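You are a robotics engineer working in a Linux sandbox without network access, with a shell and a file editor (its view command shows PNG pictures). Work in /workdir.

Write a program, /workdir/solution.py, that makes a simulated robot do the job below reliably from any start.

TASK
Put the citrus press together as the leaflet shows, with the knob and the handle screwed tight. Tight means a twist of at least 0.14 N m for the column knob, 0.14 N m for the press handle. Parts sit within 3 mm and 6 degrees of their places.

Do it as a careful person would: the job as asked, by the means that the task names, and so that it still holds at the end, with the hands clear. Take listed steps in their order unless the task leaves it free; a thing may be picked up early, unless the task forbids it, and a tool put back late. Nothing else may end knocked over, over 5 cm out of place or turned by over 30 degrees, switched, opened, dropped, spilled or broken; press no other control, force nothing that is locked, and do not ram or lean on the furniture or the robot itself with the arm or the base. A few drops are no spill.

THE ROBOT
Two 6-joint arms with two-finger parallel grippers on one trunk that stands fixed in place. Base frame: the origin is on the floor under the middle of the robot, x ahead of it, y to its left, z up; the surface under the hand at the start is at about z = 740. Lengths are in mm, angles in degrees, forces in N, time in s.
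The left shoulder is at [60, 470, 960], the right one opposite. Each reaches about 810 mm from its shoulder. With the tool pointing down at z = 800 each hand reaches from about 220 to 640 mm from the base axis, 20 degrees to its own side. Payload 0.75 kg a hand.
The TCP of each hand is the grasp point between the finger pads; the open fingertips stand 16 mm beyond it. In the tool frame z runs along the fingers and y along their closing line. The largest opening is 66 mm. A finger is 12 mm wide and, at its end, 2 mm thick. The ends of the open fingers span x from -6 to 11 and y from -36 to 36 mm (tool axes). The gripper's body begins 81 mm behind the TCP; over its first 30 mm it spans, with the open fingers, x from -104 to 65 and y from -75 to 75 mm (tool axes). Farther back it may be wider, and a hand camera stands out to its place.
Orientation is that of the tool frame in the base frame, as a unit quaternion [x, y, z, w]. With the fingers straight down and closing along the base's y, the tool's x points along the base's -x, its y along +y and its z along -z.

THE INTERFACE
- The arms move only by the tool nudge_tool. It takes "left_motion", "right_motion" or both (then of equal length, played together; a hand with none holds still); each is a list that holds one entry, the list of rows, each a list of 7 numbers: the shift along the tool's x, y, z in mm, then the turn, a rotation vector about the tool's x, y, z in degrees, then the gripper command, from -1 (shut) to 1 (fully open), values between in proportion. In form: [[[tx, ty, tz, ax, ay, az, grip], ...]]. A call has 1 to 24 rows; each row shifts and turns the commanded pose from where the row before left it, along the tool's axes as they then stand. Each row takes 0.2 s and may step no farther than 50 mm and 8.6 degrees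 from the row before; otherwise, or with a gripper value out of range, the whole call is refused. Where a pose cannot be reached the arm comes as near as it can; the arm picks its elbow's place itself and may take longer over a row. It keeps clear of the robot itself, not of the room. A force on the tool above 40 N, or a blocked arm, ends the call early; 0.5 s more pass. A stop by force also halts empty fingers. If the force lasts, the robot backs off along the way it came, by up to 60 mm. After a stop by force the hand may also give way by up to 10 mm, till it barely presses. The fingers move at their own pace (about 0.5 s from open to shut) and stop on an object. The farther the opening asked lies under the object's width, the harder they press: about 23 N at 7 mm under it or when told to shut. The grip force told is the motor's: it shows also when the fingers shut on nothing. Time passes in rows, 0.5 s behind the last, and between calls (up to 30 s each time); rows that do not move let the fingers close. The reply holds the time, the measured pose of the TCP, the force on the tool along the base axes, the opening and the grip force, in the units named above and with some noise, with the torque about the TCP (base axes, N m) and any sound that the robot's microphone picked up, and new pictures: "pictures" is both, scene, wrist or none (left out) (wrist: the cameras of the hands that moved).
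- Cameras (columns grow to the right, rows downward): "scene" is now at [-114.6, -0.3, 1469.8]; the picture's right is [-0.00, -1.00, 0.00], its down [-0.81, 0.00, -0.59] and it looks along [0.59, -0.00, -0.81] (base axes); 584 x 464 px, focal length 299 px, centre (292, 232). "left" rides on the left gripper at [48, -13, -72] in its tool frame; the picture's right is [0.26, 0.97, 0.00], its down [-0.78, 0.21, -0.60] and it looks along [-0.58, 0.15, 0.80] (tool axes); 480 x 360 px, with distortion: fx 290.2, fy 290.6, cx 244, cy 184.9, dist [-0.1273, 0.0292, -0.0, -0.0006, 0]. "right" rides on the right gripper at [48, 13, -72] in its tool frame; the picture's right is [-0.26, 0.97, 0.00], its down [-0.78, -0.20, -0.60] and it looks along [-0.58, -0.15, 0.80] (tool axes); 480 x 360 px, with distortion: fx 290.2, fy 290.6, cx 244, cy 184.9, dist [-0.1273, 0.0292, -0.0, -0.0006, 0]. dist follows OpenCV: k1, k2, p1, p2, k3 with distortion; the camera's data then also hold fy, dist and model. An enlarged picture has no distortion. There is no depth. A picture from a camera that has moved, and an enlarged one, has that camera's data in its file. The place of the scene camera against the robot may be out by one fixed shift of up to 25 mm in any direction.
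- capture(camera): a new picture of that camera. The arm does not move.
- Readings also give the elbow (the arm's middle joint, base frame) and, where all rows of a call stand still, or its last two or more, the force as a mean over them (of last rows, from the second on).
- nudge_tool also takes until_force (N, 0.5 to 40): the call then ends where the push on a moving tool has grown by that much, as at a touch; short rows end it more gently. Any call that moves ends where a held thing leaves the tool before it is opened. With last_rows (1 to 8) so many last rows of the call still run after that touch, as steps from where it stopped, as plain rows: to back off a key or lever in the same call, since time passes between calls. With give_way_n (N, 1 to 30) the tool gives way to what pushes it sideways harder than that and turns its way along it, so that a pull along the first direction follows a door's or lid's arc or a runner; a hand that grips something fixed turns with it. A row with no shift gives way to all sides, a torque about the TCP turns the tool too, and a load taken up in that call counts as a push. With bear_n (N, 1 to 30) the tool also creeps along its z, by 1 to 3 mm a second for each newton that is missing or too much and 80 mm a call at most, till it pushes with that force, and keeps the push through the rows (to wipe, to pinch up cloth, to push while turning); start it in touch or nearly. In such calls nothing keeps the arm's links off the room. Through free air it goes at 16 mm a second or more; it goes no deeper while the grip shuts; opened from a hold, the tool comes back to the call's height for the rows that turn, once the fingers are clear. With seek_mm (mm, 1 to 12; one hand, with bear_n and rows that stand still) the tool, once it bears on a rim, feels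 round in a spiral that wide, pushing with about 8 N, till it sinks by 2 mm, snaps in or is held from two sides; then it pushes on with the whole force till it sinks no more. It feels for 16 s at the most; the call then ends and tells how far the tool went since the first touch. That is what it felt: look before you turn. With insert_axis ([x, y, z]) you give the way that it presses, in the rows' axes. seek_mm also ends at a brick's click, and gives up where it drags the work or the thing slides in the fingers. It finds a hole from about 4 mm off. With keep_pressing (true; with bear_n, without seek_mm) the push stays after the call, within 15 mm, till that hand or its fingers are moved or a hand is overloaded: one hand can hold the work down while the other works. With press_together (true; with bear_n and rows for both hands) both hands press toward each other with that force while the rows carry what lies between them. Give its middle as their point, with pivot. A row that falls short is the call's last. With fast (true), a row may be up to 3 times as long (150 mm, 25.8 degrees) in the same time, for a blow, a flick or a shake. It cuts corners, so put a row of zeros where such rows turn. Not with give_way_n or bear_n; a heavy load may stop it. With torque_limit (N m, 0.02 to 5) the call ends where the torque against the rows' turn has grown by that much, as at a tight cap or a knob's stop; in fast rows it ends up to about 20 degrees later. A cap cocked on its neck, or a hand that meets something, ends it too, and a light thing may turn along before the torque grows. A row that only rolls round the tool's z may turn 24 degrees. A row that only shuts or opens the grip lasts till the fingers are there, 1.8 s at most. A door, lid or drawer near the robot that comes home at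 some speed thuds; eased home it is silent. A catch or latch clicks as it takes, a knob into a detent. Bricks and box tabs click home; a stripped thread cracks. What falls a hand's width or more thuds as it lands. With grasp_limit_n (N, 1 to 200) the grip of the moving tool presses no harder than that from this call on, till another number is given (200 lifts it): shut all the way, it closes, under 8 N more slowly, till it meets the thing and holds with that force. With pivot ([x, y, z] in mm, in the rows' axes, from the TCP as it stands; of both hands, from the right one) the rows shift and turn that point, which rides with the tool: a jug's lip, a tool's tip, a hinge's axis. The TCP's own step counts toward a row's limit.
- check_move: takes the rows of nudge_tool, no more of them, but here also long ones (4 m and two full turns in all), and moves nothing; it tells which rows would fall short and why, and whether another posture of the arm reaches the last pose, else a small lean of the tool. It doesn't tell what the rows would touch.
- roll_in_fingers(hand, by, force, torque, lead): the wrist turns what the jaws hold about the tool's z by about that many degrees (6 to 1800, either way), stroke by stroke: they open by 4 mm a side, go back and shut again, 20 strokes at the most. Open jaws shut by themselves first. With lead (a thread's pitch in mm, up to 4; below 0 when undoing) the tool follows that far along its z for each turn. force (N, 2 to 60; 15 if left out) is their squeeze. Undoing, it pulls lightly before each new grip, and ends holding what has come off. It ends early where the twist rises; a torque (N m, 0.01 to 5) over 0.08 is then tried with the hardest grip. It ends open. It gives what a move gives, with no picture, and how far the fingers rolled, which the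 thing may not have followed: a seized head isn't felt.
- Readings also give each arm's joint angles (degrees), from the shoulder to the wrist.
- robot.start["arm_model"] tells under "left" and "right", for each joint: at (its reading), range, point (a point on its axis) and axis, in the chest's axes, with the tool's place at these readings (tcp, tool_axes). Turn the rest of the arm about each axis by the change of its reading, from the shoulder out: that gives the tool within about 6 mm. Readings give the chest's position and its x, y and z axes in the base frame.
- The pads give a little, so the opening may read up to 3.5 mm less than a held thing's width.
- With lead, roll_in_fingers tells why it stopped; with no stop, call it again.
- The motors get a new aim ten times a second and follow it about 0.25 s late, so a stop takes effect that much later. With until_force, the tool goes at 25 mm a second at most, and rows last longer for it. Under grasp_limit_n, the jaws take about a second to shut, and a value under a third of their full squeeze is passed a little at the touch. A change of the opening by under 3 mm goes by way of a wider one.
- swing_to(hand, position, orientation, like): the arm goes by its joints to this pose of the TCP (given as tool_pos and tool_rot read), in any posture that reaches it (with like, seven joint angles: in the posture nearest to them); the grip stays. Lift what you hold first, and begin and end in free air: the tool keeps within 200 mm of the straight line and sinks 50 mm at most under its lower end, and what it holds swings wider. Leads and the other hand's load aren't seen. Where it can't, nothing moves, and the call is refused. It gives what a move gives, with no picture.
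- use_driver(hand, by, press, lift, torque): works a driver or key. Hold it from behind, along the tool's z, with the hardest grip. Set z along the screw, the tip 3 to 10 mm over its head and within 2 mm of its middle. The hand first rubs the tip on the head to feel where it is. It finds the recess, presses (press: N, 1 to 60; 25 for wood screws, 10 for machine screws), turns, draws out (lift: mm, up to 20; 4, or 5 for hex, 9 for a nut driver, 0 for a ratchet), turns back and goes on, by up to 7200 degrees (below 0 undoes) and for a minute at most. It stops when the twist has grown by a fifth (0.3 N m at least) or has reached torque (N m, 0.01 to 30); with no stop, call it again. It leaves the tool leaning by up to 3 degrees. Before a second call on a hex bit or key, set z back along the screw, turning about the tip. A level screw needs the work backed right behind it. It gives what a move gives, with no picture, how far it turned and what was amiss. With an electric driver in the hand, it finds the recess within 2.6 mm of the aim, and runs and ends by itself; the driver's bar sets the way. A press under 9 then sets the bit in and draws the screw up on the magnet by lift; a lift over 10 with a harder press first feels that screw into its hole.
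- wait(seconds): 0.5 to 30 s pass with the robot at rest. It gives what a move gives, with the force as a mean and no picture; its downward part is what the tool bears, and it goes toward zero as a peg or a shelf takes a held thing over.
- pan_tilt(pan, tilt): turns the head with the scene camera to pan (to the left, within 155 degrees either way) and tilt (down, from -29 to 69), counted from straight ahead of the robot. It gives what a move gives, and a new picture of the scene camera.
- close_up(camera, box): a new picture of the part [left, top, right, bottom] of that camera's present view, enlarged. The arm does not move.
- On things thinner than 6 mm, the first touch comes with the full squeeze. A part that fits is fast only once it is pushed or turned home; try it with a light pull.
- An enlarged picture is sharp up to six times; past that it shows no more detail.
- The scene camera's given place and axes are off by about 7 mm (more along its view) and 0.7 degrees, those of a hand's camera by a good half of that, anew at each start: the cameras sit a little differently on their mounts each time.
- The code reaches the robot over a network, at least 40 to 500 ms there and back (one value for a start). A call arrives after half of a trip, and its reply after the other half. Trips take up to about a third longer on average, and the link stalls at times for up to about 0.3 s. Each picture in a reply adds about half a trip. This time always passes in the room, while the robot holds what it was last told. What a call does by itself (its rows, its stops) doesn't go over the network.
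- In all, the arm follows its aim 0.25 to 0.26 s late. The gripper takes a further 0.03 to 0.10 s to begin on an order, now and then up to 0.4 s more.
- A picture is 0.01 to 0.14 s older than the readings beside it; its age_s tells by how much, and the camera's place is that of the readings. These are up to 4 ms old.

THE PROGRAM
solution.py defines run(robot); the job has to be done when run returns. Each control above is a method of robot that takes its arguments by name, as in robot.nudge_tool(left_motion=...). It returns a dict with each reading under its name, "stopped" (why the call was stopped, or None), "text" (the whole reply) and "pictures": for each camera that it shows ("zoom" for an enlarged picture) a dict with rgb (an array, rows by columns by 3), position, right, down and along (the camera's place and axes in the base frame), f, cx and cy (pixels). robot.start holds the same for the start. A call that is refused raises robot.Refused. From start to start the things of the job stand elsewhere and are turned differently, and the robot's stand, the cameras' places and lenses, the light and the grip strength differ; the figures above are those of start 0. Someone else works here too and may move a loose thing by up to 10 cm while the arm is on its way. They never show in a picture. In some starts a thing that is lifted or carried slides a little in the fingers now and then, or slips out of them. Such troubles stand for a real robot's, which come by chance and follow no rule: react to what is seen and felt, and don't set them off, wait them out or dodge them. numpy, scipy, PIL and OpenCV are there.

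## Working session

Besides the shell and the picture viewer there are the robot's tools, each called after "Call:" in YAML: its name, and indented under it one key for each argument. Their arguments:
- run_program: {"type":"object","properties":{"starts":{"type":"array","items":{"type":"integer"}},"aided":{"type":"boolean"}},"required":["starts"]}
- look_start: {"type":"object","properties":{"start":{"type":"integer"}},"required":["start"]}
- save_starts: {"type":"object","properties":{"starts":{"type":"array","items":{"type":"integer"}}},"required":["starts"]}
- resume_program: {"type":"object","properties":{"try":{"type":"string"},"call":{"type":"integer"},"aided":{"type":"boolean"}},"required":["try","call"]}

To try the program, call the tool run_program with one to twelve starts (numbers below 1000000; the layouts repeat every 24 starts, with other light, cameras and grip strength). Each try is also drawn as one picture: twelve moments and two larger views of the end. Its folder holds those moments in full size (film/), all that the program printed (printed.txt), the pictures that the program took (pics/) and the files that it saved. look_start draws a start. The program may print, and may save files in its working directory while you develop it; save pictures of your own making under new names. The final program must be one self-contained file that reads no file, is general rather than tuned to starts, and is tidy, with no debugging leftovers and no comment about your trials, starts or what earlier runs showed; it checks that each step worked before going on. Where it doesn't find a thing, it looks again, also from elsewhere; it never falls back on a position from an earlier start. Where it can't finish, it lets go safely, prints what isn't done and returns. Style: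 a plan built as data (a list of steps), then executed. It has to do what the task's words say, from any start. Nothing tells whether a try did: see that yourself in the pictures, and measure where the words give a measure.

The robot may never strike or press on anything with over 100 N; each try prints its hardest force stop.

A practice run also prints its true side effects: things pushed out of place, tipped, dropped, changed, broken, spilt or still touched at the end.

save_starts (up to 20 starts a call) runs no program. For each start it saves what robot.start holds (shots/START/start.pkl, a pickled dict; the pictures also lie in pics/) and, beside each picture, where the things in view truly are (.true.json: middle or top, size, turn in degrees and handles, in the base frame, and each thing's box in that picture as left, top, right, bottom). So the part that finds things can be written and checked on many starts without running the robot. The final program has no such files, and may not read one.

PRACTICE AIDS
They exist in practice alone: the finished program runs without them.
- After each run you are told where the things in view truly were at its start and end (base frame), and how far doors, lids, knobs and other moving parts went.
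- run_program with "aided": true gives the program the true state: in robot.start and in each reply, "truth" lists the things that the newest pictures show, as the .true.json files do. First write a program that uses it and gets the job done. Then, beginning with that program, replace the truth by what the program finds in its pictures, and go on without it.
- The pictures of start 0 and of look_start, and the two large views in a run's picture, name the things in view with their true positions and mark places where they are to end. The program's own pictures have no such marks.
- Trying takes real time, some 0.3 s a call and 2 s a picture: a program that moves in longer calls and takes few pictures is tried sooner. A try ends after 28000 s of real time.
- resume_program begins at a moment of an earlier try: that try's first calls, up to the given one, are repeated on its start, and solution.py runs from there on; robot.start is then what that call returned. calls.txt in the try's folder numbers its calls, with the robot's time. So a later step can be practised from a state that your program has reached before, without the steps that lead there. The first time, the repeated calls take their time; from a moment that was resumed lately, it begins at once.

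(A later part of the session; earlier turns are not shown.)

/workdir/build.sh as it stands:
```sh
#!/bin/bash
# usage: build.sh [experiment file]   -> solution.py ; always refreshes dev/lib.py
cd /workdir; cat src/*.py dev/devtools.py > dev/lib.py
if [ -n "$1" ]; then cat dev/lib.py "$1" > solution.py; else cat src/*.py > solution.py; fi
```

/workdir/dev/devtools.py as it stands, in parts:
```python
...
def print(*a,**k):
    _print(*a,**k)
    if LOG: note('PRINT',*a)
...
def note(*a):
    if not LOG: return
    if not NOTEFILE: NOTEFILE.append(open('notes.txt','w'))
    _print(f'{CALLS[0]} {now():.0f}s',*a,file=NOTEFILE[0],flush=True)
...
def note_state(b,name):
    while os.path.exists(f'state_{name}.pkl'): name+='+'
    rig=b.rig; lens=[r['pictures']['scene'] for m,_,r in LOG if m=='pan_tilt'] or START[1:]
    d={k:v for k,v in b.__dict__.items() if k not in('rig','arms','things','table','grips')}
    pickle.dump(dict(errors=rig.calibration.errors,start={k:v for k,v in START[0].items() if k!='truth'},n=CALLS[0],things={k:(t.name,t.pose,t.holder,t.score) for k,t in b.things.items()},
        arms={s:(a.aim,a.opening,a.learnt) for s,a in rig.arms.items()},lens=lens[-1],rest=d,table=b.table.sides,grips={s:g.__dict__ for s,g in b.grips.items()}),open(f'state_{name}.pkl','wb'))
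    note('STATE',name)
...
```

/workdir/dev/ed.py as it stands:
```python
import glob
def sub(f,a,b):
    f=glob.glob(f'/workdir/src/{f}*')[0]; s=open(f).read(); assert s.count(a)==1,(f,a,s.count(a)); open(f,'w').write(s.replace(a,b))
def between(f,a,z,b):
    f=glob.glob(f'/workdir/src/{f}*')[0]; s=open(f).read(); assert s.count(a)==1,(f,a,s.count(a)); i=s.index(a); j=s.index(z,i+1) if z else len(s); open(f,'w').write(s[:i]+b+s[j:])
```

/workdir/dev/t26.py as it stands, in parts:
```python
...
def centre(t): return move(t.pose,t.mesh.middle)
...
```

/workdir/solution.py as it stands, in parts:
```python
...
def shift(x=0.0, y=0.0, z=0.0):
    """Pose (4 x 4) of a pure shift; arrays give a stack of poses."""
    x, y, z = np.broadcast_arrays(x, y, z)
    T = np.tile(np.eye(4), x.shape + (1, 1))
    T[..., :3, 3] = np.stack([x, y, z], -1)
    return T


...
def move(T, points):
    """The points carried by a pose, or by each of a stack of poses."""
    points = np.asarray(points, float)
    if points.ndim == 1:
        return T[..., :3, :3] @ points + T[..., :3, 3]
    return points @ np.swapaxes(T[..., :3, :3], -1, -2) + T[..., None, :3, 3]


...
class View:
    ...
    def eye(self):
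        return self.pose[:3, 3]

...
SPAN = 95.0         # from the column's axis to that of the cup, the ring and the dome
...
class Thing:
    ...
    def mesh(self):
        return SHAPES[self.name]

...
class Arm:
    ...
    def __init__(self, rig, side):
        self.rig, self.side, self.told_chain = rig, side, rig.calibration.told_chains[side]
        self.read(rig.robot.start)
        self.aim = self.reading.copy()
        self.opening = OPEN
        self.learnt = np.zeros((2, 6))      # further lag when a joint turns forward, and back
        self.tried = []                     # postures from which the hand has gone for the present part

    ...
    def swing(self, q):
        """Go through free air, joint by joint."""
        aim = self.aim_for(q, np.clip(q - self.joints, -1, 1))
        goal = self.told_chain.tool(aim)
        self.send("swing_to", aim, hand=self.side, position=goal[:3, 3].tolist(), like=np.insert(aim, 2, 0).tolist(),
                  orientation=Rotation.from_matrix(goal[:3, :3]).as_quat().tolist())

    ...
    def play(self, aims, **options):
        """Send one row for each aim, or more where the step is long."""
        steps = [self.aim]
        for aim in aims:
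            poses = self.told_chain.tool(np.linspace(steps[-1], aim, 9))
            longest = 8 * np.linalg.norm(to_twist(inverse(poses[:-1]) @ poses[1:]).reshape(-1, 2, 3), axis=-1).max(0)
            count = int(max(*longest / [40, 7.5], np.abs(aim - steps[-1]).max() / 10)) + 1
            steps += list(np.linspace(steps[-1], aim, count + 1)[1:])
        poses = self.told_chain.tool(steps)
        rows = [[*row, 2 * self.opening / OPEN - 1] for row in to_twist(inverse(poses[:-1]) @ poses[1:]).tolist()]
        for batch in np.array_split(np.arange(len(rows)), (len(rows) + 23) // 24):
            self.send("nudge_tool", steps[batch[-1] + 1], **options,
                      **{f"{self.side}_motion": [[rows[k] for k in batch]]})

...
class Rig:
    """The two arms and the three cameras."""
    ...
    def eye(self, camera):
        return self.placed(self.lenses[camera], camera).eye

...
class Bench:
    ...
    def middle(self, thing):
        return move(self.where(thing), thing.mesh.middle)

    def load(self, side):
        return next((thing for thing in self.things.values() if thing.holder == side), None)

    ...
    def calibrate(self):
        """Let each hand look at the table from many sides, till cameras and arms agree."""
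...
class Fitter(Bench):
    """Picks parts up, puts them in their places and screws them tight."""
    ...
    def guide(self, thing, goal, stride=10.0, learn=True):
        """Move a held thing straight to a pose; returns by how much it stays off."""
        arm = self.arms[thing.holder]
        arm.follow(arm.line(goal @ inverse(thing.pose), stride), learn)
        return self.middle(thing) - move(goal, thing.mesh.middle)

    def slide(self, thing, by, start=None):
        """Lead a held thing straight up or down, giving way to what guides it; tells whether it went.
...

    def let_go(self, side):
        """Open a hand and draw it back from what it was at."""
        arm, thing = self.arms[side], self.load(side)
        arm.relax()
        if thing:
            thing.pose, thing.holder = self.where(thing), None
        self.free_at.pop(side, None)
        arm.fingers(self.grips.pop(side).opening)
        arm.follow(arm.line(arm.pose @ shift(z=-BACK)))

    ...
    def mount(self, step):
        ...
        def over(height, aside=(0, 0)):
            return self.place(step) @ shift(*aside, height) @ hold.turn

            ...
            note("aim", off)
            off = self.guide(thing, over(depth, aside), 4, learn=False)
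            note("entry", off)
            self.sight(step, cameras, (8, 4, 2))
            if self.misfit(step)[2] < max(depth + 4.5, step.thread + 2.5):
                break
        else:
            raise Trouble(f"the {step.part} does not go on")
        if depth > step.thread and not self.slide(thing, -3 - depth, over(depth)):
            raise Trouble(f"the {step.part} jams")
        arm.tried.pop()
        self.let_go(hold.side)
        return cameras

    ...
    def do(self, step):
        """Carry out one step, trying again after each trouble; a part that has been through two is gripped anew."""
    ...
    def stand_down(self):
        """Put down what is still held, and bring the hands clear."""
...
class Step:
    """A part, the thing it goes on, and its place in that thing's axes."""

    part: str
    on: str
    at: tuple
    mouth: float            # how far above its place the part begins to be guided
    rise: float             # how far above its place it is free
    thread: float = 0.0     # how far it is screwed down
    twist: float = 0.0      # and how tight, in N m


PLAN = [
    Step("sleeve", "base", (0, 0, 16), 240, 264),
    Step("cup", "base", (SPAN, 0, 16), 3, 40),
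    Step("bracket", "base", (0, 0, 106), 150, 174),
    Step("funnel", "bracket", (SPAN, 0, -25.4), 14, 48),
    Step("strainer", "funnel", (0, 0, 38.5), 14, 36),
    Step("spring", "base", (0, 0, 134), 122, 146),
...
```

```bash
cd /workdir && cp -r src tmp/bak/src_031 && cd dev && python3 - <<'E'
from ed import *
sub('50','''        self.learnt = np.zeros((2, 6))      # further lag when a joint turns forward, and back''','''        self.learnt = np.zeros((2, 6))      # further lag near this posture when a joint turns forward, and back''')
sub('50','''        """Go through free air, joint by joint."""
''','''        """Go through free air, joint by joint."""
        self.learnt = np.zeros((2, 6))
''')
sub('50','''        """Send one row for each aim, or more where the step is long."""''','''        """Send one row for each aim, or more where the step is long or lifts the outstretched arm."""''')
sub('50','''            count = int(max(*longest / [40, 7.5], np.abs(aim - steps[-1]).max() / 10)) + 1
''','''            heave = (steps[-1][1] - aim[1]) * (aim[1] > 40)
            count = int(max(*longest / [40, 7.5], np.abs(aim - steps[-1]).max() / 10, heave / 1.4)) + 1
''')
sub('70','''    def let_go(self, side):''','''    def centre(self, thing, seat):
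        """Set a held part down on a seat that leaves it play, again and again till it lies in the middle."""
        aside = np.zeros(2)
        for within in (0.5, 0.6, 0.7, 0.8, 1.0, 1.2):
            self.guide(thing, shift(*aside, 4) @ seat, learn=False)
            miss = aside + self.guide(thing, shift(*aside, -2.5) @ seat, 4, learn=False)[:2]
            note("centre", miss, (self.middle(thing) - move(seat, thing.mesh.middle))[2].round(1))
            if np.hypot(*miss) < within:
                return
            aside = np.clip(aside - 0.6 * miss, -1.5, 1.5)

    def let_go(self, side):''')
sub('70','''        if depth > step.thread and not self.slide(thing, -3 - depth, over(depth)):''','''        if step.loose:
            self.centre(thing, over(0))
        elif not step.thread and not self.slide(thing, -3 - depth, over(depth)):''')
sub('75','''    thread: float = 0.0     # how far it is screwed down
''','''    loose: bool = False     # whether it has play there
    thread: float = 0.0     # how far it is screwed down
''')
sub('75','''(SPAN, 0, 16), 3, 40)''','''(SPAN, 0, 16), 3, 40, loose=True)''')
sub('75','''(SPAN, 0, -25.4), 14, 48)''','''(SPAN, 0, -26), 14, 48, loose=True)''')
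sub('75','''Step("strainer", "funnel", (0, 0, 38.5), 14, 36)''','''Step("strainer", "bracket", (SPAN - 0.3, 0, 12.6), 14, 36, loose=True)''')
E
cat > /workdir/dev/stress.py <<'E'
class Drop(Rec):
    """opens the fingers for a moment in the middle of a lift or carry"""
    def __init__(s,robot):
        super().__init__(robot); s.rng=np.random.default_rng(int(abs(robot.start['left_tool_pos'][0])*1000)+SEED); s.fate={}; s.fitter=None
    def __getattr__(s,name):
        f=super().__getattr__(name)
        if name!='nudge_tool': return f
        def g(**k):
            side='left' if 'left_motion' in k else 'right'; rows=k[side+'_motion'][0]; thing=s.fitter and s.fitter.load(side)
            if not thing or rows[0][6]>-1 or len(rows)<3: return f(**k)
            stack=[x.name for x in traceback.extract_stack()]
            if thing.name not in s.fate:
                u=s.rng.random()/CHANCES[thing.name]; s.fate[thing.name]='lift' if u<.3 else 'travel' if u<.8 else 'guide' if u<1 else None
            fate=s.fate[thing.name]
            if fate is None or fate not in stack or fate=='guide' and 'mount' not in stack or fate=='travel' and s.rng.random()<.25: return f(**k)
            s.fate[thing.name]=None; n=1 if fate=='guide' else s.rng.integers(1,len(rows)+1)
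            r=f(**{side+'_motion':[rows[:n]]}); gap=r[side+'_finger_gap']
            f(**{side+'_motion':[[[0]*6+[min(1,2*(gap+9)/66-1)]]*3]}); r=dict(f(**{side+'_motion':[[[0]*6+[-1]]]}))
            note('INJECT',thing.name,fate,n,len(rows),np.array(r[side+'_tool_pos']),r[side+'_finger_gap']); r['stopped']='injected drop'; return r
        return g
SEED=0
CHANCES=dict(sleeve=.3,cup=.35,bracket=.35,funnel=.35,strainer=.35,spring=.35,head=.4,knob=.5,handle=.5)
def run(robot):
    rec=Drop(robot); START.append(robot.start); fitter=rec.fitter=Fitter(Rig(rec)); fitter.screw=lambda step: None
    try:
        fitter.calibrate(); note_state(fitter,'start')
        for step in PLAN:
            if step.part=='handle': fitter.mounted['knob']=fitter.mounted['knob']@shift(z=7)
            try: fitter.do(step)
            except (Trouble,RuntimeError) as trouble:
                print(f'Giving up: {trouble}.'); note_state(fitter,'failed')
                if step.part not in('cup','strainer','spring','knob'): break
                fitter.stand_down(); fitter.mounted.setdefault(step.part,np.eye(4)) if step.part=='knob' else None
        else: print('The press is put together.')
        fitter.stand_down()
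    except Exception: print(traceback.format_exc()[-900:])
    note(f'END cpu {time.process_time():.0f} real {time.time()-T0:.0f}')
E
cd /workdir; sed -i 's/_print(CALLS\[0\],name,str(r.get(.stopped.))\[:70\],r.get(.sound.))/pass/' dev/devtools.py; ./build.sh dev/stress.py; python3 -c "import solution"; python3 dev/lint.py solution.py | grep -v "unused\|long"
```

```text
stored, never read outline
```

Call:
run_program:
  starts: [60,63,67,68,70,50,52,54,58,61,64,69]
  aided: true

```text
start 60: the program ran to its end; ended at 196 s after 99 calls; force stops 0; side effects: none; picture: runs/032_start60/film.png
truly, at the start (base frame, mm): press base middle [440.0, 68.0, 874.0], turned -92.0 degrees; juice cup middle [321.0, -67.0, 768.0], turned -67.0 degrees; spacer sleeve middle [525.0, 322.0, 785.0], turned 72.0 degrees; ring bracket middle [415.0, 317.0, 754.0], turned -3.0 degrees; juice funnel middle [352.0, -310.0, 766.0], turned -2.0 degrees; strainer cone middle [493.0, -82.0, 761.0], turned 96.0 degrees; coil spring middle [562.0, 235.0, 777.0], turned -70.0 degrees; press head middle [542.0, 509.0, 768.0], turned -131.0 degrees; column knob middle [476.0, -341.0, 754.0], turned -165.0 degrees; press handle middle [402.0, -97.0, 789.0], turned 33.0 degrees; drying ring middle [353.0, -180.0, 760.0], turned 90.0 degrees; peg board middle [498.0, -245.0, 751.0], turned -90.0 degrees; leaflet middle [657.0, -102.0, 873.0], turned -90.0 degrees
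truly, at the end (base frame, mm): press base middle [440.0, 68.0, 874.0], turned -92.0 degrees; juice cup middle [321.0, -67.0, 768.0], turned -67.0 degrees; spacer sleeve middle [525.0, 322.0, 785.0], turned 72.0 degrees; ring bracket middle [415.0, 317.0, 754.0], turned -3.0 degrees; juice funnel middle [352.0, -310.0, 766.0], turned -2.0 degrees; strainer cone middle [493.0, -82.0, 761.0], turned 96.0 degrees; coil spring middle [562.0, 235.0, 777.0], turned -70.0 degrees; press head middle [542.0, 509.0, 768.0], turned -131.0 degrees; column knob middle [476.0, -341.0, 754.0], turned -165.0 degrees; press handle middle [402.0, -97.0, 789.0], turned 33.0 degrees; yellow bitters bottle middle [273.0, -810.0, 807.0], turned 6.0 degrees; green bitters bottle middle [363.0, -810.0, 807.0], turned -6.0 degrees; red bitters bottle middle [273.0, -895.0, 807.0], turned -20.0 degrees
~~~~~~~^^^^^^^^^^^^^^^^
  File "solution.py", line 2260, in note_state
    pickle.dump(dict(errors=rig.calibration.errors,start={k:v for k,v in START[0].items() if k!='truth'},n=CALLS[0],things={k:(t.name,t.pose,t.holder,t.score) for k,t in b.things.items()},
    ~~~~~~~~~~~^^^^^^^^^^^^^^^^^^^^^^^^^^^^^^^^^^^^^^^^^^^^^^^^^^^^^^^^^^^^^^^^^^^^^^^^^^^^^^^^^^^^^^^^^^^^^^^^^^^^^^^^^^^^^^^^^^^^^^^^^^^^^^^^^^^^^^^^^^^^^^^^^^^^^^^^^^^^^^^^^^^^^^^^^^^^^
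        arms={s:(a.aim,a.opening,a.learnt) for s,a in rig.arms.items()},lens=lens[-1],rest=d,table=b.table.sides,grips={s:g.__dict__ for s,g in b.grips.items()}),open(f'state_{name}.pkl','wb'))
        ^^^^^^^^^^^^^^^^^^^^^^^^^^^^^^^^^^^^^^^^^^^^^^^^^^^^^^^^^^^^^^^^^^^^^^^^^^^^^^^^^^^^^^^^^^^^^^^^^^^^^^^^^^^^^^^^^^^^^^^^^^^^^^^^^^^^^^^^^^^^^^^^^^^^^^^^^^^^^^^^^^^^^^^^^^^^^^^^^^^^^^^^^
AttributeError: Can't get local object 'run.<locals>.<lambda>'

start 63: the program ran to its end; ended at 190 s after 99 calls; force stops 0; side effects: none; picture: runs/032_start63/film.png
truly, at the start (base frame, mm): press base middle [461.0, 78.0, 874.0], turned -90.0 degrees; juice cup middle [327.0, -68.0, 768.0], turned 101.0 degrees; spacer sleeve middle [491.0, 204.0, 785.0], turned 92.0 degrees; ring bracket middle [584.0, 283.0, 754.0], turned -174.0 degrees; juice funnel middle [370.0, -184.0, 770.0], turned 99.0 degrees; strainer cone middle [476.0, -60.0, 761.0], turned 91.0 degrees; coil spring middle [299.0, 91.0, 777.0], turned -74.0 degrees; press head middle [393.0, 499.0, 768.0], turned -170.0 degrees; column knob middle [405.0, -287.0, 754.0], turned -73.0 degrees; press handle middle [496.0, -227.0, 801.0], turned 176.0 degrees; drying ring middle [370.0, -184.0, 760.0], turned 99.0 degrees; peg board middle [485.0, -272.0, 751.0], turned -88.0 degrees; leaflet middle [663.0, -244.0, 873.0], turned -85.0 degrees
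truly, at the end (base frame, mm): press base middle [461.0, 78.0, 874.0], turned -90.0 degrees; juice cup middle [327.0, -68.0, 768.0], turned 101.0 degrees; spacer sleeve middle [491.0, 204.0, 785.0], turned 92.0 degrees; ring bracket middle [584.0, 283.0, 754.0], turned -174.0 degrees; juice funnel middle [370.0, -184.0, 770.0], turned 99.0 degrees; strainer cone middle [476.0, -60.0, 761.0], turned 91.0 degrees; coil spring middle [299.0, 91.0, 777.0], turned -74.0 degrees; press head middle [393.0, 499.0, 768.0], turned -170.0 degrees; column knob middle [405.0, -287.0, 754.0], turned -73.0 degrees; press handle middle [496.0, -227.0, 801.0], turned 176.0 degrees; yellow bitters bottle middle [273.0, -810.0, 807.0], turned 6.0 degrees; green bitters bottle middle [363.0, -810.0, 807.0], turned -6.0 degrees
~~~~~~~^^^^^^^^^^^^^^^^
  File "solution.py", line 2260, in note_state
    pickle.dump(dict(errors=rig.calibration.errors,start={k:v for k,v in START[0].items() if k!='truth'},n=CALLS[0],things={k:(t.name,t.pose,t.holder,t.score) for k,t in b.things.items()},
    ~~~~~~~~~~~^^^^^^^^^^^^^^^^^^^^^^^^^^^^^^^^^^^^^^^^^^^^^^^^^^^^^^^^^^^^^^^^^^^^^^^^^^^^^^^^^^^^^^^^^^^^^^^^^^^^^^^^^^^^^^^^^^^^^^^^^^^^^^^^^^^^^^^^^^^^^^^^^^^^^^^^^^^^^^^^^^^^^^^^^^^^^
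        arms={s:(a.aim,a.opening,a.learnt) for s,a in rig.arms.items()},lens=lens[-1],rest=d,table=b.table.sides,grips={s:g.__dict__ for s,g in b.grips.items()}),open(f'state_{name}.pkl','wb'))
        ^^^^^^^^^^^^^^^^^^^^^^^^^^^^^^^^^^^^^^^^^^^^^^^^^^^^^^^^^^^^^^^^^^^^^^^^^^^^^^^^^^^^^^^^^^^^^^^^^^^^^^^^^^^^^^^^^^^^^^^^^^^^^^^^^^^^^^^^^^^^^^^^^^^^^^^^^^^^^^^^^^^^^^^^^^^^^^^^^^^^^^^^^
AttributeError: Can't get local object 'run.<locals>.<lambda>'

start 67: the program ran to its end; ended at 211 s after 99 calls; force stops 0; side effects: none; picture: runs/032_start67/film.png
truly, at the start (base frame, mm): press base middle [405.0, 48.0, 874.0], turned -78.0 degrees; juice cup middle [311.0, -107.0, 768.0], turned 169.0 degrees; spacer sleeve middle [559.0, 212.0, 785.0], turned -28.0 degrees; ring bracket middle [328.0, 277.0, 754.0], turned -85.0 degrees; juice funnel middle [315.0, -212.0, 770.0], turned 82.0 degrees; strainer cone middle [443.0, -141.0, 761.0], turned 99.0 degrees; coil spring middle [458.0, 255.0, 777.0], turned 176.0 degrees; press head middle [425.0, 465.0, 768.0], turned 91.0 degrees; column knob middle [452.0, -385.0, 754.0], turned -18.0 degrees; press handle middle [353.0, -358.0, 789.0], turned -120.0 degrees; drying ring middle [315.0, -212.0, 760.0], turned 82.0 degrees; peg board middle [448.0, -295.0, 751.0], turned -90.0 degrees; leaflet middle [627.0, -240.0, 873.0], turned -90.0 degrees
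truly, at the end (base frame, mm): press base middle [405.0, 48.0, 874.0], turned -78.0 degrees; juice cup middle [311.0, -107.0, 768.0], turned 169.0 degrees; spacer sleeve middle [559.0, 212.0, 785.0], turned -28.0 degrees; ring bracket middle [328.0, 277.0, 754.0], turned -85.0 degrees; juice funnel middle [315.0, -212.0, 770.0], turned 82.0 degrees; strainer cone middle [443.0, -141.0, 761.0], turned 99.0 degrees; coil spring middle [458.0, 255.0, 777.0], turned 176.0 degrees; press head middle [425.0, 465.0, 768.0], turned 91.0 degrees; column knob middle [452.0, -385.0, 754.0], turned -18.0 degrees; press handle middle [353.0, -358.0, 789.0], turned -120.0 degrees; yellow bitters bottle middle [223.0, -860.0, 807.0], turned 6.0 degrees; green bitters bottle middle [313.0, -860.0, 807.0], turned -6.0 degrees; blue glass cloth middle [208.0, 814.0, 755.0]
~~~~~~~^^^^^^^^^^^^^^^^
  File "solution.py", line 2260, in note_state
    pickle.dump(dict(errors=rig.calibration.errors,start={k:v for k,v in START[0].items() if k!='truth'},n=CALLS[0],things={k:(t.name,t.pose,t.holder,t.score) for k,t in b.things.items()},
    ~~~~~~~~~~~^^^^^^^^^^^^^^^^^^^^^^^^^^^^^^^^^^^^^^^^^^^^^^^^^^^^^^^^^^^^^^^^^^^^^^^^^^^^^^^^^^^^^^^^^^^^^^^^^^^^^^^^^^^^^^^^^^^^^^^^^^^^^^^^^^^^^^^^^^^^^^^^^^^^^^^^^^^^^^^^^^^^^^^^^^^^^
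        arms={s:(a.aim,a.opening,a.learnt) for s,a in rig.arms.items()},lens=lens[-1],rest=d,table=b.table.sides,grips={s:g.__dict__ for s,g in b.grips.items()}),open(f'state_{name}.pkl','wb'))
        ^^^^^^^^^^^^^^^^^^^^^^^^^^^^^^^^^^^^^^^^^^^^^^^^^^^^^^^^^^^^^^^^^^^^^^^^^^^^^^^^^^^^^^^^^^^^^^^^^^^^^^^^^^^^^^^^^^^^^^^^^^^^^^^^^^^^^^^^^^^^^^^^^^^^^^^^^^^^^^^^^^^^^^^^^^^^^^^^^^^^^^^^^
AttributeError: Can't get local object 'run.<locals>.<lambda>'

start 68: the program ran to its end; ended at 192 s after 99 calls; force stops 0; side effects: none; picture: runs/032_start68/film.png
truly, at the start (base frame, mm): press base middle [411.0, 34.0, 874.0], turned -95.0 degrees; juice cup middle [343.0, -335.0, 768.0], turned -74.0 degrees; spacer sleeve middle [577.0, 142.0, 785.0], turned 47.0 degrees; ring bracket middle [615.0, 368.0, 754.0], turned -163.0 degrees; juice funnel middle [356.0, -129.0, 766.0], turned -111.0 degrees; strainer cone middle [510.0, -148.0, 761.0], turned 92.0 degrees; coil spring middle [460.0, 224.0, 777.0], turned -154.0 degrees; press head middle [378.0, 461.0, 768.0], turned 162.0 degrees; column knob middle [470.0, -276.0, 766.0], turned 131.0 degrees; press handle middle [495.0, -392.0, 789.0], turned -41.0 degrees; drying ring middle [353.0, -230.0, 760.0], turned 90.0 degrees; peg board middle [502.0, -292.0, 751.0], turned -93.0 degrees; leaflet middle [676.0, -257.0, 873.0], turned -90.0 degrees
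truly, at the end (base frame, mm): press base middle [411.0, 34.0, 874.0], turned -95.0 degrees; juice cup middle [343.0, -335.0, 768.0], turned -74.0 degrees; spacer sleeve middle [577.0, 142.0, 785.0], turned 47.0 degrees; ring bracket middle [615.0, 368.0, 754.0], turned -163.0 degrees; juice funnel middle [356.0, -129.0, 766.0], turned -111.0 degrees; strainer cone middle [510.0, -148.0, 761.0], turned 92.0 degrees; coil spring middle [460.0, 224.0, 777.0], turned -154.0 degrees; press head middle [378.0, 461.0, 768.0], turned 162.0 degrees; column knob middle [470.0, -276.0, 766.0], turned 131.0 degrees; press handle middle [495.0, -392.0, 789.0], turned -41.0 degrees; blue glass cloth middle [258.0, 814.0, 755.0]; yellow bitters bottle middle [273.0, -860.0, 807.0], turned 6.0 degrees; green bitters bottle middle [363.0, -860.0, 807.0], turned -6.0 degrees
~~~~~~~^^^^^^^^^^^^^^^^
  File "solution.py", line 2260, in note_state
    pickle.dump(dict(errors=rig.calibration.errors,start={k:v for k,v in START[0].items() if k!='truth'},n=CALLS[0],things={k:(t.name,t.pose,t.holder,t.score) for k,t in b.things.items()},
    ~~~~~~~~~~~^^^^^^^^^^^^^^^^^^^^^^^^^^^^^^^^^^^^^^^^^^^^^^^^^^^^^^^^^^^^^^^^^^^^^^^^^^^^^^^^^^^^^^^^^^^^^^^^^^^^^^^^^^^^^^^^^^^^^^^^^^^^^^^^^^^^^^^^^^^^^^^^^^^^^^^^^^^^^^^^^^^^^^^^^^^^^
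        arms={s:(a.aim,a.opening,a.learnt) for s,a in rig.arms.items()},lens=lens[-1],rest=d,table=b.table.sides,grips={s:g.__dict__ for s,g in b.grips.items()}),open(f'state_{name}.pkl','wb'))
        ^^^^^^^^^^^^^^^^^^^^^^^^^^^^^^^^^^^^^^^^^^^^^^^^^^^^^^^^^^^^^^^^^^^^^^^^^^^^^^^^^^^^^^^^^^^^^^^^^^^^^^^^^^^^^^^^^^^^^^^^^^^^^^^^^^^^^^^^^^^^^^^^^^^^^^^^^^^^^^^^^^^^^^^^^^^^^^^^^^^^^^^^^
AttributeError: Can't get local object 'run.<locals>.<lambda>'

start 70: the program ran to its end; ended at 201 s after 99 calls; force stops 0; side effects: none; picture: runs/032_start70/film.png
truly, at the start (base frame, mm): press base middle [483.0, 29.0, 874.0], turned -81.0 degrees; juice cup middle [455.0, 262.0, 768.0], turned 48.0 degrees; spacer sleeve middle [565.0, 167.0, 785.0], turned -150.0 degrees; ring bracket middle [694.0, 190.0, 754.0], turned 90.0 degrees; juice funnel middle [406.0, -134.0, 770.0], turned 100.0 degrees; strainer cone middle [397.0, -294.0, 761.0], turned -73.0 degrees; coil spring middle [427.0, 179.0, 777.0], turned -12.0 degrees; press head middle [558.0, 399.0, 768.0], turned -108.0 degrees; column knob middle [579.0, -147.0, 766.0], turned 98.0 degrees; press handle middle [584.0, -236.0, 789.0], turned -177.0 degrees; drying ring middle [406.0, -134.0, 760.0], turned 100.0 degrees; peg board middle [546.0, -160.0, 751.0], turned -102.0 degrees; leaflet middle [727.0, -190.0, 873.0], turned -90.0 degrees
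truly, at the end (base frame, mm): press base middle [483.0, 29.0, 874.0], turned -81.0 degrees; juice cup middle [455.0, 262.0, 768.0], turned 48.0 degrees; spacer sleeve middle [565.0, 167.0, 785.0], turned -150.0 degrees; ring bracket middle [694.0, 190.0, 754.0], turned 90.0 degrees; juice funnel middle [406.0, -134.0, 770.0], turned 100.0 degrees; strainer cone middle [397.0, -294.0, 761.0], turned -73.0 degrees; coil spring middle [427.0, 179.0, 777.0], turned -12.0 degrees; press head middle [558.0, 399.0, 768.0], turned -108.0 degrees; column knob middle [579.0, -147.0, 766.0], turned 98.0 degrees; press handle middle [584.0, -236.0, 789.0], turned -177.0 degrees; yellow bitters bottle middle [323.0, -810.0, 807.0], turned 7.0 degrees; green bitters bottle middle [413.0, -810.0, 807.0], turned -6.0 degrees
~~~~~~~^^^^^^^^^^^^^^^^
  File "solution.py", line 2260, in note_state
    pickle.dump(dict(errors=rig.calibration.errors,start={k:v for k,v in START[0].items() if k!='truth'},n=CALLS[0],things={k:(t.name,t.pose,t.holder,t.score) for k,t in b.things.items()},
    ~~~~~~~~~~~^^^^^^^^^^^^^^^^^^^^^^^^^^^^^^^^^^^^^^^^^^^^^^^^^^^^^^^^^^^^^^^^^^^^^^^^^^^^^^^^^^^^^^^^^^^^^^^^^^^^^^^^^^^^^^^^^^^^^^^^^^^^^^^^^^^^^^^^^^^^^^^^^^^^^^^^^^^^^^^^^^^^^^^^^^^^^
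        arms={s:(a.aim,a.opening,a.learnt) for s,a in rig.arms.items()},lens=lens[-1],rest=d,table=b.table.sides,grips={s:g.__dict__ for s,g in b.grips.items()}),open(f'state_{name}.pkl','wb'))
        ^^^^^^^^^^^^^^^^^^^^^^^^^^^^^^^^^^^^^^^^^^^^^^^^^^^^^^^^^^^^^^^^^^^^^^^^^^^^^^^^^^^^^^^^^^^^^^^^^^^^^^^^^^^^^^^^^^^^^^^^^^^^^^^^^^^^^^^^^^^^^^^^^^^^^^^^^^^^^^^^^^^^^^^^^^^^^^^^^^^^^^^^^
AttributeError: Can't get local object 'run.<locals>.<lambda>'

start 50: the program ran to its end; ended at 228 s after 99 calls; force stops 0; side effects: none; picture: runs/032_start50/film.png
truly, at the start (base frame, mm): press base middle [454.0, -52.0, 874.0], turned -90.0 degrees; juice cup middle [294.0, -82.0, 768.0], turned -175.0 degrees; spacer sleeve middle [295.0, 13.0, 785.0], turned -152.0 degrees; ring bracket middle [428.0, 127.0, 754.0], turned -103.0 degrees; juice funnel middle [342.0, -408.0, 766.0], turned -150.0 degrees; strainer cone middle [517.0, -189.0, 761.0], turned 90.0 degrees; coil spring middle [571.0, 239.0, 777.0], turned -70.0 degrees; press head middle [501.0, 416.0, 768.0], turned -93.0 degrees; column knob middle [486.0, -286.0, 766.0], turned -160.0 degrees; press handle middle [491.0, -448.0, 789.0], turned -82.0 degrees; drying ring middle [353.0, -280.0, 760.0], turned 90.0 degrees; peg board middle [482.0, -348.0, 751.0], turned -92.0 degrees
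truly, at the end (base frame, mm): press base middle [454.0, -52.0, 874.0], turned -90.0 degrees; juice cup middle [294.0, -82.0, 768.0], turned -175.0 degrees; spacer sleeve middle [295.0, 13.0, 785.0], turned -152.0 degrees; ring bracket middle [428.0, 127.0, 754.0], turned -103.0 degrees; juice funnel middle [342.0, -408.0, 766.0], turned -150.0 degrees; strainer cone middle [517.0, -189.0, 761.0], turned 90.0 degrees; coil spring middle [571.0, 239.0, 777.0], turned -70.0 degrees; press head middle [501.0, 416.0, 768.0], turned -93.0 degrees; column knob middle [486.0, -286.0, 766.0], turned -160.0 degrees; press handle middle [491.0, -448.0, 789.0], turned -82.0 degrees; blue glass cloth middle [257.0, 764.0, 755.0]; drying ring middle [353.0, -280.0, 760.0], turned 90.0 degrees
~~~~~~~^^^^^^^^^^^^^^^^
  File "solution.py", line 2260, in note_state
    pickle.dump(dict(errors=rig.calibration.errors,start={k:v for k,v in START[0].items() if k!='truth'},n=CALLS[0],things={k:(t.name,t.pose,t.holder,t.score) for k,t in b.things.items()},
    ~~~~~~~~~~~^^^^^^^^^^^^^^^^^^^^^^^^^^^^^^^^^^^^^^^^^^^^^^^^^^^^^^^^^^^^^^^^^^^^^^^^^^^^^^^^^^^^^^^^^^^^^^^^^^^^^^^^^^^^^^^^^^^^^^^^^^^^^^^^^^^^^^^^^^^^^^^^^^^^^^^^^^^^^^^^^^^^^^^^^^^^^
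        arms={s:(a.aim,a.opening,a.learnt) for s,a in rig.arms.items()},lens=lens[-1],rest=d,table=b.table.sides,grips={s:g.__dict__ for s,g in b.grips.items()}),open(f'state_{name}.pkl','wb'))
        ^^^^^^^^^^^^^^^^^^^^^^^^^^^^^^^^^^^^^^^^^^^^^^^^^^^^^^^^^^^^^^^^^^^^^^^^^^^^^^^^^^^^^^^^^^^^^^^^^^^^^^^^^^^^^^^^^^^^^^^^^^^^^^^^^^^^^^^^^^^^^^^^^^^^^^^^^^^^^^^^^^^^^^^^^^^^^^^^^^^^^^^^^
AttributeError: Can't get local object 'run.<locals>.<lambda>'

start 52: the program ran to its end; ended at 187 s after 99 calls; force stops 0; side effects: none; picture: runs/032_start52/film.png
truly, at the start (base frame, mm): press base middle [476.0, 68.0, 874.0], turned -173.0 degrees; juice cup middle [355.0, -111.0, 768.0], turned 84.0 degrees; spacer sleeve middle [354.0, 5.0, 785.0], turned -144.0 degrees; ring bracket middle [676.0, 275.0, 754.0], turned 121.0 degrees; juice funnel middle [390.0, -212.0, 770.0], turned 85.0 degrees; strainer cone middle [562.0, -106.0, 761.0], turned -3.0 degrees; coil spring middle [630.0, 125.0, 777.0], turned -80.0 degrees; press head middle [439.0, 393.0, 768.0], turned 73.0 degrees; column knob middle [391.0, -314.0, 754.0], turned 113.0 degrees; press handle middle [593.0, -194.0, 789.0], turned 151.0 degrees; drying ring middle [390.0, -212.0, 760.0], turned 85.0 degrees; peg board middle [548.0, -295.0, 751.0], turned -90.0 degrees; leaflet middle [737.0, -201.0, 873.0], turned -90.0 degrees
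truly, at the end (base frame, mm): press base middle [476.0, 68.0, 874.0], turned -173.0 degrees; juice cup middle [355.0, -111.0, 768.0], turned 84.0 degrees; spacer sleeve middle [354.0, 5.0, 785.0], turned -144.0 degrees; ring bracket middle [676.0, 275.0, 754.0], turned 121.0 degrees; juice funnel middle [390.0, -212.0, 770.0], turned 85.0 degrees; strainer cone middle [562.0, -106.0, 761.0], turned -3.0 degrees; coil spring middle [630.0, 125.0, 777.0], turned -80.0 degrees; press head middle [439.0, 393.0, 768.0], turned 73.0 degrees; column knob middle [391.0, -314.0, 754.0], turned 113.0 degrees; press handle middle [593.0, -194.0, 789.0], turned 151.0 degrees; blue glass cloth middle [308.0, 814.0, 755.0]; yellow bitters bottle middle [323.0, -860.0, 807.0], turned 6.0 degrees
~~~~~~~^^^^^^^^^^^^^^^^
  File "solution.py", line 2260, in note_state
    pickle.dump(dict(errors=rig.calibration.errors,start={k:v for k,v in START[0].items() if k!='truth'},n=CALLS[0],things={k:(t.name,t.pose,t.holder,t.score) for k,t in b.things.items()},
    ~~~~~~~~~~~^^^^^^^^^^^^^^^^^^^^^^^^^^^^^^^^^^^^^^^^^^^^^^^^^^^^^^^^^^^^^^^^^^^^^^^^^^^^^^^^^^^^^^^^^^^^^^^^^^^^^^^^^^^^^^^^^^^^^^^^^^^^^^^^^^^^^^^^^^^^^^^^^^^^^^^^^^^^^^^^^^^^^^^^^^^^^
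        arms={s:(a.aim,a.opening,a.learnt) for s,a in rig.arms.items()},lens=lens[-1],rest=d,table=b.table.sides,grips={s:g.__dict__ for s,g in b.grips.items()}),open(f'state_{name}.pkl','wb'))
        ^^^^^^^^^^^^^^^^^^^^^^^^^^^^^^^^^^^^^^^^^^^^^^^^^^^^^^^^^^^^^^^^^^^^^^^^^^^^^^^^^^^^^^^^^^^^^^^^^^^^^^^^^^^^^^^^^^^^^^^^^^^^^^^^^^^^^^^^^^^^^^^^^^^^^^^^^^^^^^^^^^^^^^^^^^^^^^^^^^^^^^^^^
AttributeError: Can't get local object 'run.<locals>.<lambda>'

start 54: the program ran to its end; ended at 188 s after 99 calls; force stops 0; side effects: none; picture: runs/032_start54/film.png
truly, at the start (base frame, mm): press base middle [501.0, -15.0, 874.0], turned -91.0 degrees; juice cup middle [323.0, -100.0, 768.0], turned 27.0 degrees; spacer sleeve middle [354.0, 46.0, 785.0], turned -73.0 degrees; ring bracket middle [599.0, 189.0, 754.0], turned 119.0 degrees; juice funnel middle [386.0, -217.0, 770.0], turned 78.0 degrees; strainer cone middle [546.0, -157.0, 761.0], turned 13.0 degrees; coil spring middle [532.0, 339.0, 777.0], turned -68.0 degrees; press head middle [398.0, 232.0, 768.0], turned 179.0 degrees; column knob middle [581.0, -352.0, 766.0], turned 18.0 degrees; press handle middle [490.0, -264.0, 789.0], turned 180.0 degrees; drying ring middle [386.0, -217.0, 760.0], turned 78.0 degrees; peg board middle [548.0, -295.0, 751.0], turned -90.0 degrees; leaflet middle [720.0, -225.0, 873.0], turned -90.0 degrees
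truly, at the end (base frame, mm): press base middle [501.0, -15.0, 874.0], turned -91.0 degrees; juice cup middle [323.0, -100.0, 768.0], turned 27.0 degrees; spacer sleeve middle [354.0, 46.0, 785.0], turned -73.0 degrees; ring bracket middle [599.0, 189.0, 754.0], turned 119.0 degrees; juice funnel middle [386.0, -217.0, 770.0], turned 78.0 degrees; strainer cone middle [546.0, -157.0, 761.0], turned 13.0 degrees; coil spring middle [532.0, 339.0, 777.0], turned -68.0 degrees; press head middle [398.0, 232.0, 768.0], turned 179.0 degrees; column knob middle [581.0, -352.0, 766.0], turned 18.0 degrees; press handle middle [490.0, -264.0, 789.0], turned 180.0 degrees; yellow bitters bottle middle [323.0, -860.0, 807.0], turned 6.0 degrees; blue glass cloth middle [308.0, 814.0, 755.0]
~~~~~~~^^^^^^^^^^^^^^^^
  File "solution.py", line 2260, in note_state
    pickle.dump(dict(errors=rig.calibration.errors,start={k:v for k,v in START[0].items() if k!='truth'},n=CALLS[0],things={k:(t.name,t.pose,t.holder,t.score) for k,t in b.things.items()},
    ~~~~~~~~~~~^^^^^^^^^^^^^^^^^^^^^^^^^^^^^^^^^^^^^^^^^^^^^^^^^^^^^^^^^^^^^^^^^^^^^^^^^^^^^^^^^^^^^^^^^^^^^^^^^^^^^^^^^^^^^^^^^^^^^^^^^^^^^^^^^^^^^^^^^^^^^^^^^^^^^^^^^^^^^^^^^^^^^^^^^^^^^
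        arms={s:(a.aim,a.opening,a.learnt) for s,a in rig.arms.items()},lens=lens[-1],rest=d,table=b.table.sides,grips={s:g.__dict__ for s,g in b.grips.items()}),open(f'state_{name}.pkl','wb'))
        ^^^^^^^^^^^^^^^^^^^^^^^^^^^^^^^^^^^^^^^^^^^^^^^^^^^^^^^^^^^^^^^^^^^^^^^^^^^^^^^^^^^^^^^^^^^^^^^^^^^^^^^^^^^^^^^^^^^^^^^^^^^^^^^^^^^^^^^^^^^^^^^^^^^^^^^^^^^^^^^^^^^^^^^^^^^^^^^^^^^^^^^^^
AttributeError: Can't get local object 'run.<locals>.<lambda>'

start 58: the program ran to its end; ended at 212 s after 99 calls; force stops 0; side effects: none; picture: runs/032_start58/film.png
truly, at the start (base frame, mm): press base middle [445.0, 111.0, 874.0], turned -88.0 degrees; juice cup middle [295.0, -331.0, 768.0], turned 107.0 degrees; spacer sleeve middle [292.0, 163.0, 785.0], turned -9.0 degrees; ring bracket middle [367.0, 293.0, 754.0], turned 53.0 degrees; juice funnel middle [311.0, -120.0, 770.0], turned 81.0 degrees; strainer cone middle [435.0, -87.0, 761.0], turned 100.0 degrees; coil spring middle [548.0, 338.0, 777.0], turned -140.0 degrees; press head middle [482.0, 525.0, 768.0], turned -118.0 degrees; column knob middle [381.0, -354.0, 754.0], turned 4.0 degrees; press handle middle [359.0, -290.0, 757.0], turned -61.0 degrees; drying ring middle [311.0, -120.0, 760.0], turned 81.0 degrees; peg board middle [426.0, -246.0, 751.0], turned -89.0 degrees; leaflet middle [606.0, -197.0, 873.0], turned -87.0 degrees
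truly, at the end (base frame, mm): press base middle [445.0, 111.0, 874.0], turned -88.0 degrees; juice cup middle [295.0, -331.0, 768.0], turned 107.0 degrees; spacer sleeve middle [292.0, 163.0, 785.0], turned -9.0 degrees; ring bracket middle [367.0, 293.0, 754.0], turned 53.0 degrees; juice funnel middle [311.0, -120.0, 770.0], turned 81.0 degrees; strainer cone middle [435.0, -87.0, 761.0], turned 100.0 degrees; coil spring middle [548.0, 338.0, 777.0], turned -140.0 degrees; press head middle [482.0, 525.0, 768.0], turned -118.0 degrees; column knob middle [381.0, -354.0, 754.0], turned 4.0 degrees; press handle middle [359.0, -290.0, 757.0], turned -61.0 degrees; yellow bitters bottle middle [223.0, -810.0, 807.0], turned 7.0 degrees; green bitters bottle middle [313.0, -810.0, 807.0], turned -6.0 degrees
~~~~~~~^^^^^^^^^^^^^^^^
  File "solution.py", line 2260, in note_state
    pickle.dump(dict(errors=rig.calibration.errors,start={k:v for k,v in START[0].items() if k!='truth'},n=CALLS[0],things={k:(t.name,t.pose,t.holder,t.score) for k,t in b.things.items()},
    ~~~~~~~~~~~^^^^^^^^^^^^^^^^^^^^^^^^^^^^^^^^^^^^^^^^^^^^^^^^^^^^^^^^^^^^^^^^^^^^^^^^^^^^^^^^^^^^^^^^^^^^^^^^^^^^^^^^^^^^^^^^^^^^^^^^^^^^^^^^^^^^^^^^^^^^^^^^^^^^^^^^^^^^^^^^^^^^^^^^^^^^^
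        arms={s:(a.aim,a.opening,a.learnt) for s,a in rig.arms.items()},lens=lens[-1],rest=d,table=b.table.sides,grips={s:g.__dict__ for s,g in b.grips.items()}),open(f'state_{name}.pkl','wb'))
        ^^^^^^^^^^^^^^^^^^^^^^^^^^^^^^^^^^^^^^^^^^^^^^^^^^^^^^^^^^^^^^^^^^^^^^^^^^^^^^^^^^^^^^^^^^^^^^^^^^^^^^^^^^^^^^^^^^^^^^^^^^^^^^^^^^^^^^^^^^^^^^^^^^^^^^^^^^^^^^^^^^^^^^^^^^^^^^^^^^^^^^^^^
AttributeError: Can't get local object 'run.<locals>.<lambda>'

start 61: the program ran to its end; ended at 198 s after 99 calls; force stops 0; side effects: none; picture: runs/032_start61/film.png
truly, at the start (base frame, mm): press base middle [431.0, 16.0, 874.0], turned -90.0 degrees; juice cup middle [458.0, 150.0, 768.0], turned 27.0 degrees; spacer sleeve middle [296.0, -104.0, 785.0], turned -179.0 degrees; ring bracket middle [593.0, 298.0, 754.0], turned 177.0 degrees; juice funnel middle [350.0, -378.0, 766.0], turned 90.0 degrees; strainer cone middle [488.0, -126.0, 761.0], turned 89.0 degrees; coil spring middle [593.0, 173.0, 777.0], turned 148.0 degrees; press head middle [395.0, 342.0, 768.0], turned 6.0 degrees; column knob middle [554.0, -214.0, 755.0], turned -87.0 degrees; press handle middle [472.0, -392.0, 789.0], turned 62.0 degrees; drying ring middle [353.0, -230.0, 760.0], turned 90.0 degrees; peg board middle [505.0, -272.0, 751.0], turned -86.0 degrees; leaflet middle [677.0, -240.0, 873.0], turned -90.0 degrees
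truly, at the end (base frame, mm): press base middle [431.0, 16.0, 874.0], turned -90.0 degrees; juice cup middle [458.0, 150.0, 768.0], turned 27.0 degrees; spacer sleeve middle [296.0, -104.0, 785.0], turned -179.0 degrees; ring bracket middle [593.0, 298.0, 754.0], turned 177.0 degrees; juice funnel middle [350.0, -378.0, 766.0], turned 90.0 degrees; strainer cone middle [488.0, -126.0, 761.0], turned 89.0 degrees; coil spring middle [593.0, 173.0, 777.0], turned 148.0 degrees; press head middle [395.0, 342.0, 768.0], turned 6.0 degrees; column knob middle [554.0, -214.0, 755.0], turned -87.0 degrees; press handle middle [472.0, -392.0, 789.0], turned 62.0 degrees; yellow bitters bottle middle [273.0, -860.0, 807.0], turned 6.0 degrees; blue glass cloth middle [258.0, 814.0, 755.0]; green bitters bottle middle [363.0, -860.0, 807.0], turned -6.0 degrees
~~~~~~~^^^^^^^^^^^^^^^^
  File "solution.py", line 2260, in note_state
    pickle.dump(dict(errors=rig.calibration.errors,start={k:v for k,v in START[0].items() if k!='truth'},n=CALLS[0],things={k:(t.name,t.pose,t.holder,t.score) for k,t in b.things.items()},
    ~~~~~~~~~~~^^^^^^^^^^^^^^^^^^^^^^^^^^^^^^^^^^^^^^^^^^^^^^^^^^^^^^^^^^^^^^^^^^^^^^^^^^^^^^^^^^^^^^^^^^^^^^^^^^^^^^^^^^^^^^^^^^^^^^^^^^^^^^^^^^^^^^^^^^^^^^^^^^^^^^^^^^^^^^^^^^^^^^^^^^^^^
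        arms={s:(a.aim,a.opening,a.learnt) for s,a in rig.arms.items()},lens=lens[-1],rest=d,table=b.table.sides,grips={s:g.__dict__ for s,g in b.grips.items()}),open(f'state_{name}.pkl','wb'))
        ^^^^^^^^^^^^^^^^^^^^^^^^^^^^^^^^^^^^^^^^^^^^^^^^^^^^^^^^^^^^^^^^^^^^^^^^^^^^^^^^^^^^^^^^^^^^^^^^^^^^^^^^^^^^^^^^^^^^^^^^^^^^^^^^^^^^^^^^^^^^^^^^^^^^^^^^^^^^^^^^^^^^^^^^^^^^^^^^^^^^^^^^^
AttributeError: Can't get local object 'run.<locals>.<lambda>'

start 64: the program ran to its end; ended at 188 s after 99 calls; force stops 0; side effects: none; picture: runs/032_start64/film.png
truly, at the start (base frame, mm): press base middle [551.0, 20.0, 874.0], turned -90.0 degrees; juice cup middle [488.0, -111.0, 768.0], turned -10.0 degrees; spacer sleeve middle [408.0, -100.0, 785.0], turned 5.0 degrees; ring bracket middle [521.0, 261.0, 754.0], turned -87.0 degrees; juice funnel middle [469.0, -358.0, 766.0], turned 23.0 degrees; strainer cone middle [601.0, -130.0, 761.0], turned 77.0 degrees; coil spring middle [403.0, 89.0, 777.0], turned -156.0 degrees; press head middle [490.0, 430.0, 768.0], turned -70.0 degrees; column knob middle [624.0, -330.0, 766.0], turned -47.0 degrees; press handle middle [634.0, -412.0, 789.0], turned -77.0 degrees; drying ring middle [453.0, -230.0, 760.0], turned 90.0 degrees; peg board middle [601.0, -293.0, 751.0], turned -95.0 degrees; leaflet middle [771.0, -175.0, 873.0], turned -93.0 degrees
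truly, at the end (base frame, mm): press base middle [551.0, 20.0, 874.0], turned -90.0 degrees; juice cup middle [488.0, -111.0, 768.0], turned -10.0 degrees; spacer sleeve middle [408.0, -100.0, 785.0], turned 5.0 degrees; ring bracket middle [521.0, 261.0, 754.0], turned -87.0 degrees; juice funnel middle [469.0, -358.0, 766.0], turned 23.0 degrees; strainer cone middle [601.0, -130.0, 761.0], turned 77.0 degrees; coil spring middle [403.0, 89.0, 777.0], turned -156.0 degrees; press head middle [490.0, 430.0, 768.0], turned -70.0 degrees; column knob middle [624.0, -330.0, 766.0], turned -47.0 degrees; press handle middle [634.0, -412.0, 789.0], turned -77.0 degrees; yellow bitters bottle middle [373.0, -860.0, 807.0], turned 6.0 degrees; blue glass cloth middle [358.0, 814.0, 755.0]
~~~~~~~^^^^^^^^^^^^^^^^
  File "solution.py", line 2260, in note_state
    pickle.dump(dict(errors=rig.calibration.errors,start={k:v for k,v in START[0].items() if k!='truth'},n=CALLS[0],things={k:(t.name,t.pose,t.holder,t.score) for k,t in b.things.items()},
    ~~~~~~~~~~~^^^^^^^^^^^^^^^^^^^^^^^^^^^^^^^^^^^^^^^^^^^^^^^^^^^^^^^^^^^^^^^^^^^^^^^^^^^^^^^^^^^^^^^^^^^^^^^^^^^^^^^^^^^^^^^^^^^^^^^^^^^^^^^^^^^^^^^^^^^^^^^^^^^^^^^^^^^^^^^^^^^^^^^^^^^^^
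        arms={s:(a.aim,a.opening,a.learnt) for s,a in rig.arms.items()},lens=lens[-1],rest=d,table=b.table.sides,grips={s:g.__dict__ for s,g in b.grips.items()}),open(f'state_{name}.pkl','wb'))
        ^^^^^^^^^^^^^^^^^^^^^^^^^^^^^^^^^^^^^^^^^^^^^^^^^^^^^^^^^^^^^^^^^^^^^^^^^^^^^^^^^^^^^^^^^^^^^^^^^^^^^^^^^^^^^^^^^^^^^^^^^^^^^^^^^^^^^^^^^^^^^^^^^^^^^^^^^^^^^^^^^^^^^^^^^^^^^^^^^^^^^^^^^
AttributeError: Can't get local object 'run.<locals>.<lambda>'

start 69: the program ran to its end; ended at 198 s after 99 calls; force stops 0; side effects: none; picture: runs/032_start69/film.png
truly, at the start (base frame, mm): press base middle [463.0, 70.0, 874.0], turned -89.0 degrees; juice cup middle [298.0, -20.0, 768.0], turned 176.0 degrees; spacer sleeve middle [403.0, -83.0, 785.0], turned -129.0 degrees; ring bracket middle [464.0, 236.0, 754.0], turned 74.0 degrees; juice funnel middle [378.0, -297.0, 766.0], turned 132.0 degrees; strainer cone middle [511.0, -73.0, 761.0], turned 120.0 degrees; coil spring middle [292.0, 66.0, 777.0], turned 20.0 degrees; press head middle [473.0, 428.0, 768.0], turned 9.0 degrees; column knob middle [531.0, -282.0, 766.0], turned 55.0 degrees; press handle middle [544.0, -360.0, 789.0], turned 25.0 degrees; drying ring middle [353.0, -180.0, 760.0], turned 90.0 degrees; peg board middle [510.0, -225.0, 751.0], turned -92.0 degrees; leaflet middle [677.0, -190.0, 873.0], turned -90.0 degrees
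truly, at the end (base frame, mm): press base middle [463.0, 70.0, 874.0], turned -89.0 degrees; juice cup middle [298.0, -20.0, 768.0], turned 176.0 degrees; spacer sleeve middle [403.0, -83.0, 785.0], turned -129.0 degrees; ring bracket middle [464.0, 236.0, 754.0], turned 74.0 degrees; juice funnel middle [378.0, -297.0, 766.0], turned 132.0 degrees; strainer cone middle [511.0, -73.0, 761.0], turned 120.0 degrees; coil spring middle [292.0, 66.0, 777.0], turned 20.0 degrees; press head middle [473.0, 428.0, 768.0], turned 9.0 degrees; column knob middle [531.0, -282.0, 766.0], turned 55.0 degrees; press handle middle [544.0, -360.0, 789.0], turned 25.0 degrees; yellow bitters bottle middle [273.0, -810.0, 807.0], turned 6.0 degrees; green bitters bottle middle [363.0, -810.0, 807.0], turned -6.0 degrees; red bitters bottle middle [273.0, -895.0, 807.0], turned -20.0 degrees
~~~~~~~^^^^^^^^^^^^^^^^
  File "solution.py", line 2260, in note_state
    pickle.dump(dict(errors=rig.calibration.errors,start={k:v for k,v in START[0].items() if k!='truth'},n=CALLS[0],things={k:(t.name,t.pose,t.holder,t.score) for k,t in b.things.items()},
    ~~~~~~~~~~~^^^^^^^^^^^^^^^^^^^^^^^^^^^^^^^^^^^^^^^^^^^^^^^^^^^^^^^^^^^^^^^^^^^^^^^^^^^^^^^^^^^^^^^^^^^^^^^^^^^^^^^^^^^^^^^^^^^^^^^^^^^^^^^^^^^^^^^^^^^^^^^^^^^^^^^^^^^^^^^^^^^^^^^^^^^^^
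        arms={s:(a.aim,a.opening,a.learnt) for s,a in rig.arms.items()},lens=lens[-1],rest=d,table=b.table.sides,grips={s:g.__dict__ for s,g in b.grips.items()}),open(f'state_{name}.pkl','wb'))
        ^^^^^^^^^^^^^^^^^^^^^^^^^^^^^^^^^^^^^^^^^^^^^^^^^^^^^^^^^^^^^^^^^^^^^^^^^^^^^^^^^^^^^^^^^^^^^^^^^^^^^^^^^^^^^^^^^^^^^^^^^^^^^^^^^^^^^^^^^^^^^^^^^^^^^^^^^^^^^^^^^^^^^^^^^^^^^^^^^^^^^^^^^
AttributeError: Can't get local object 'run.<locals>.<lambda>'
```

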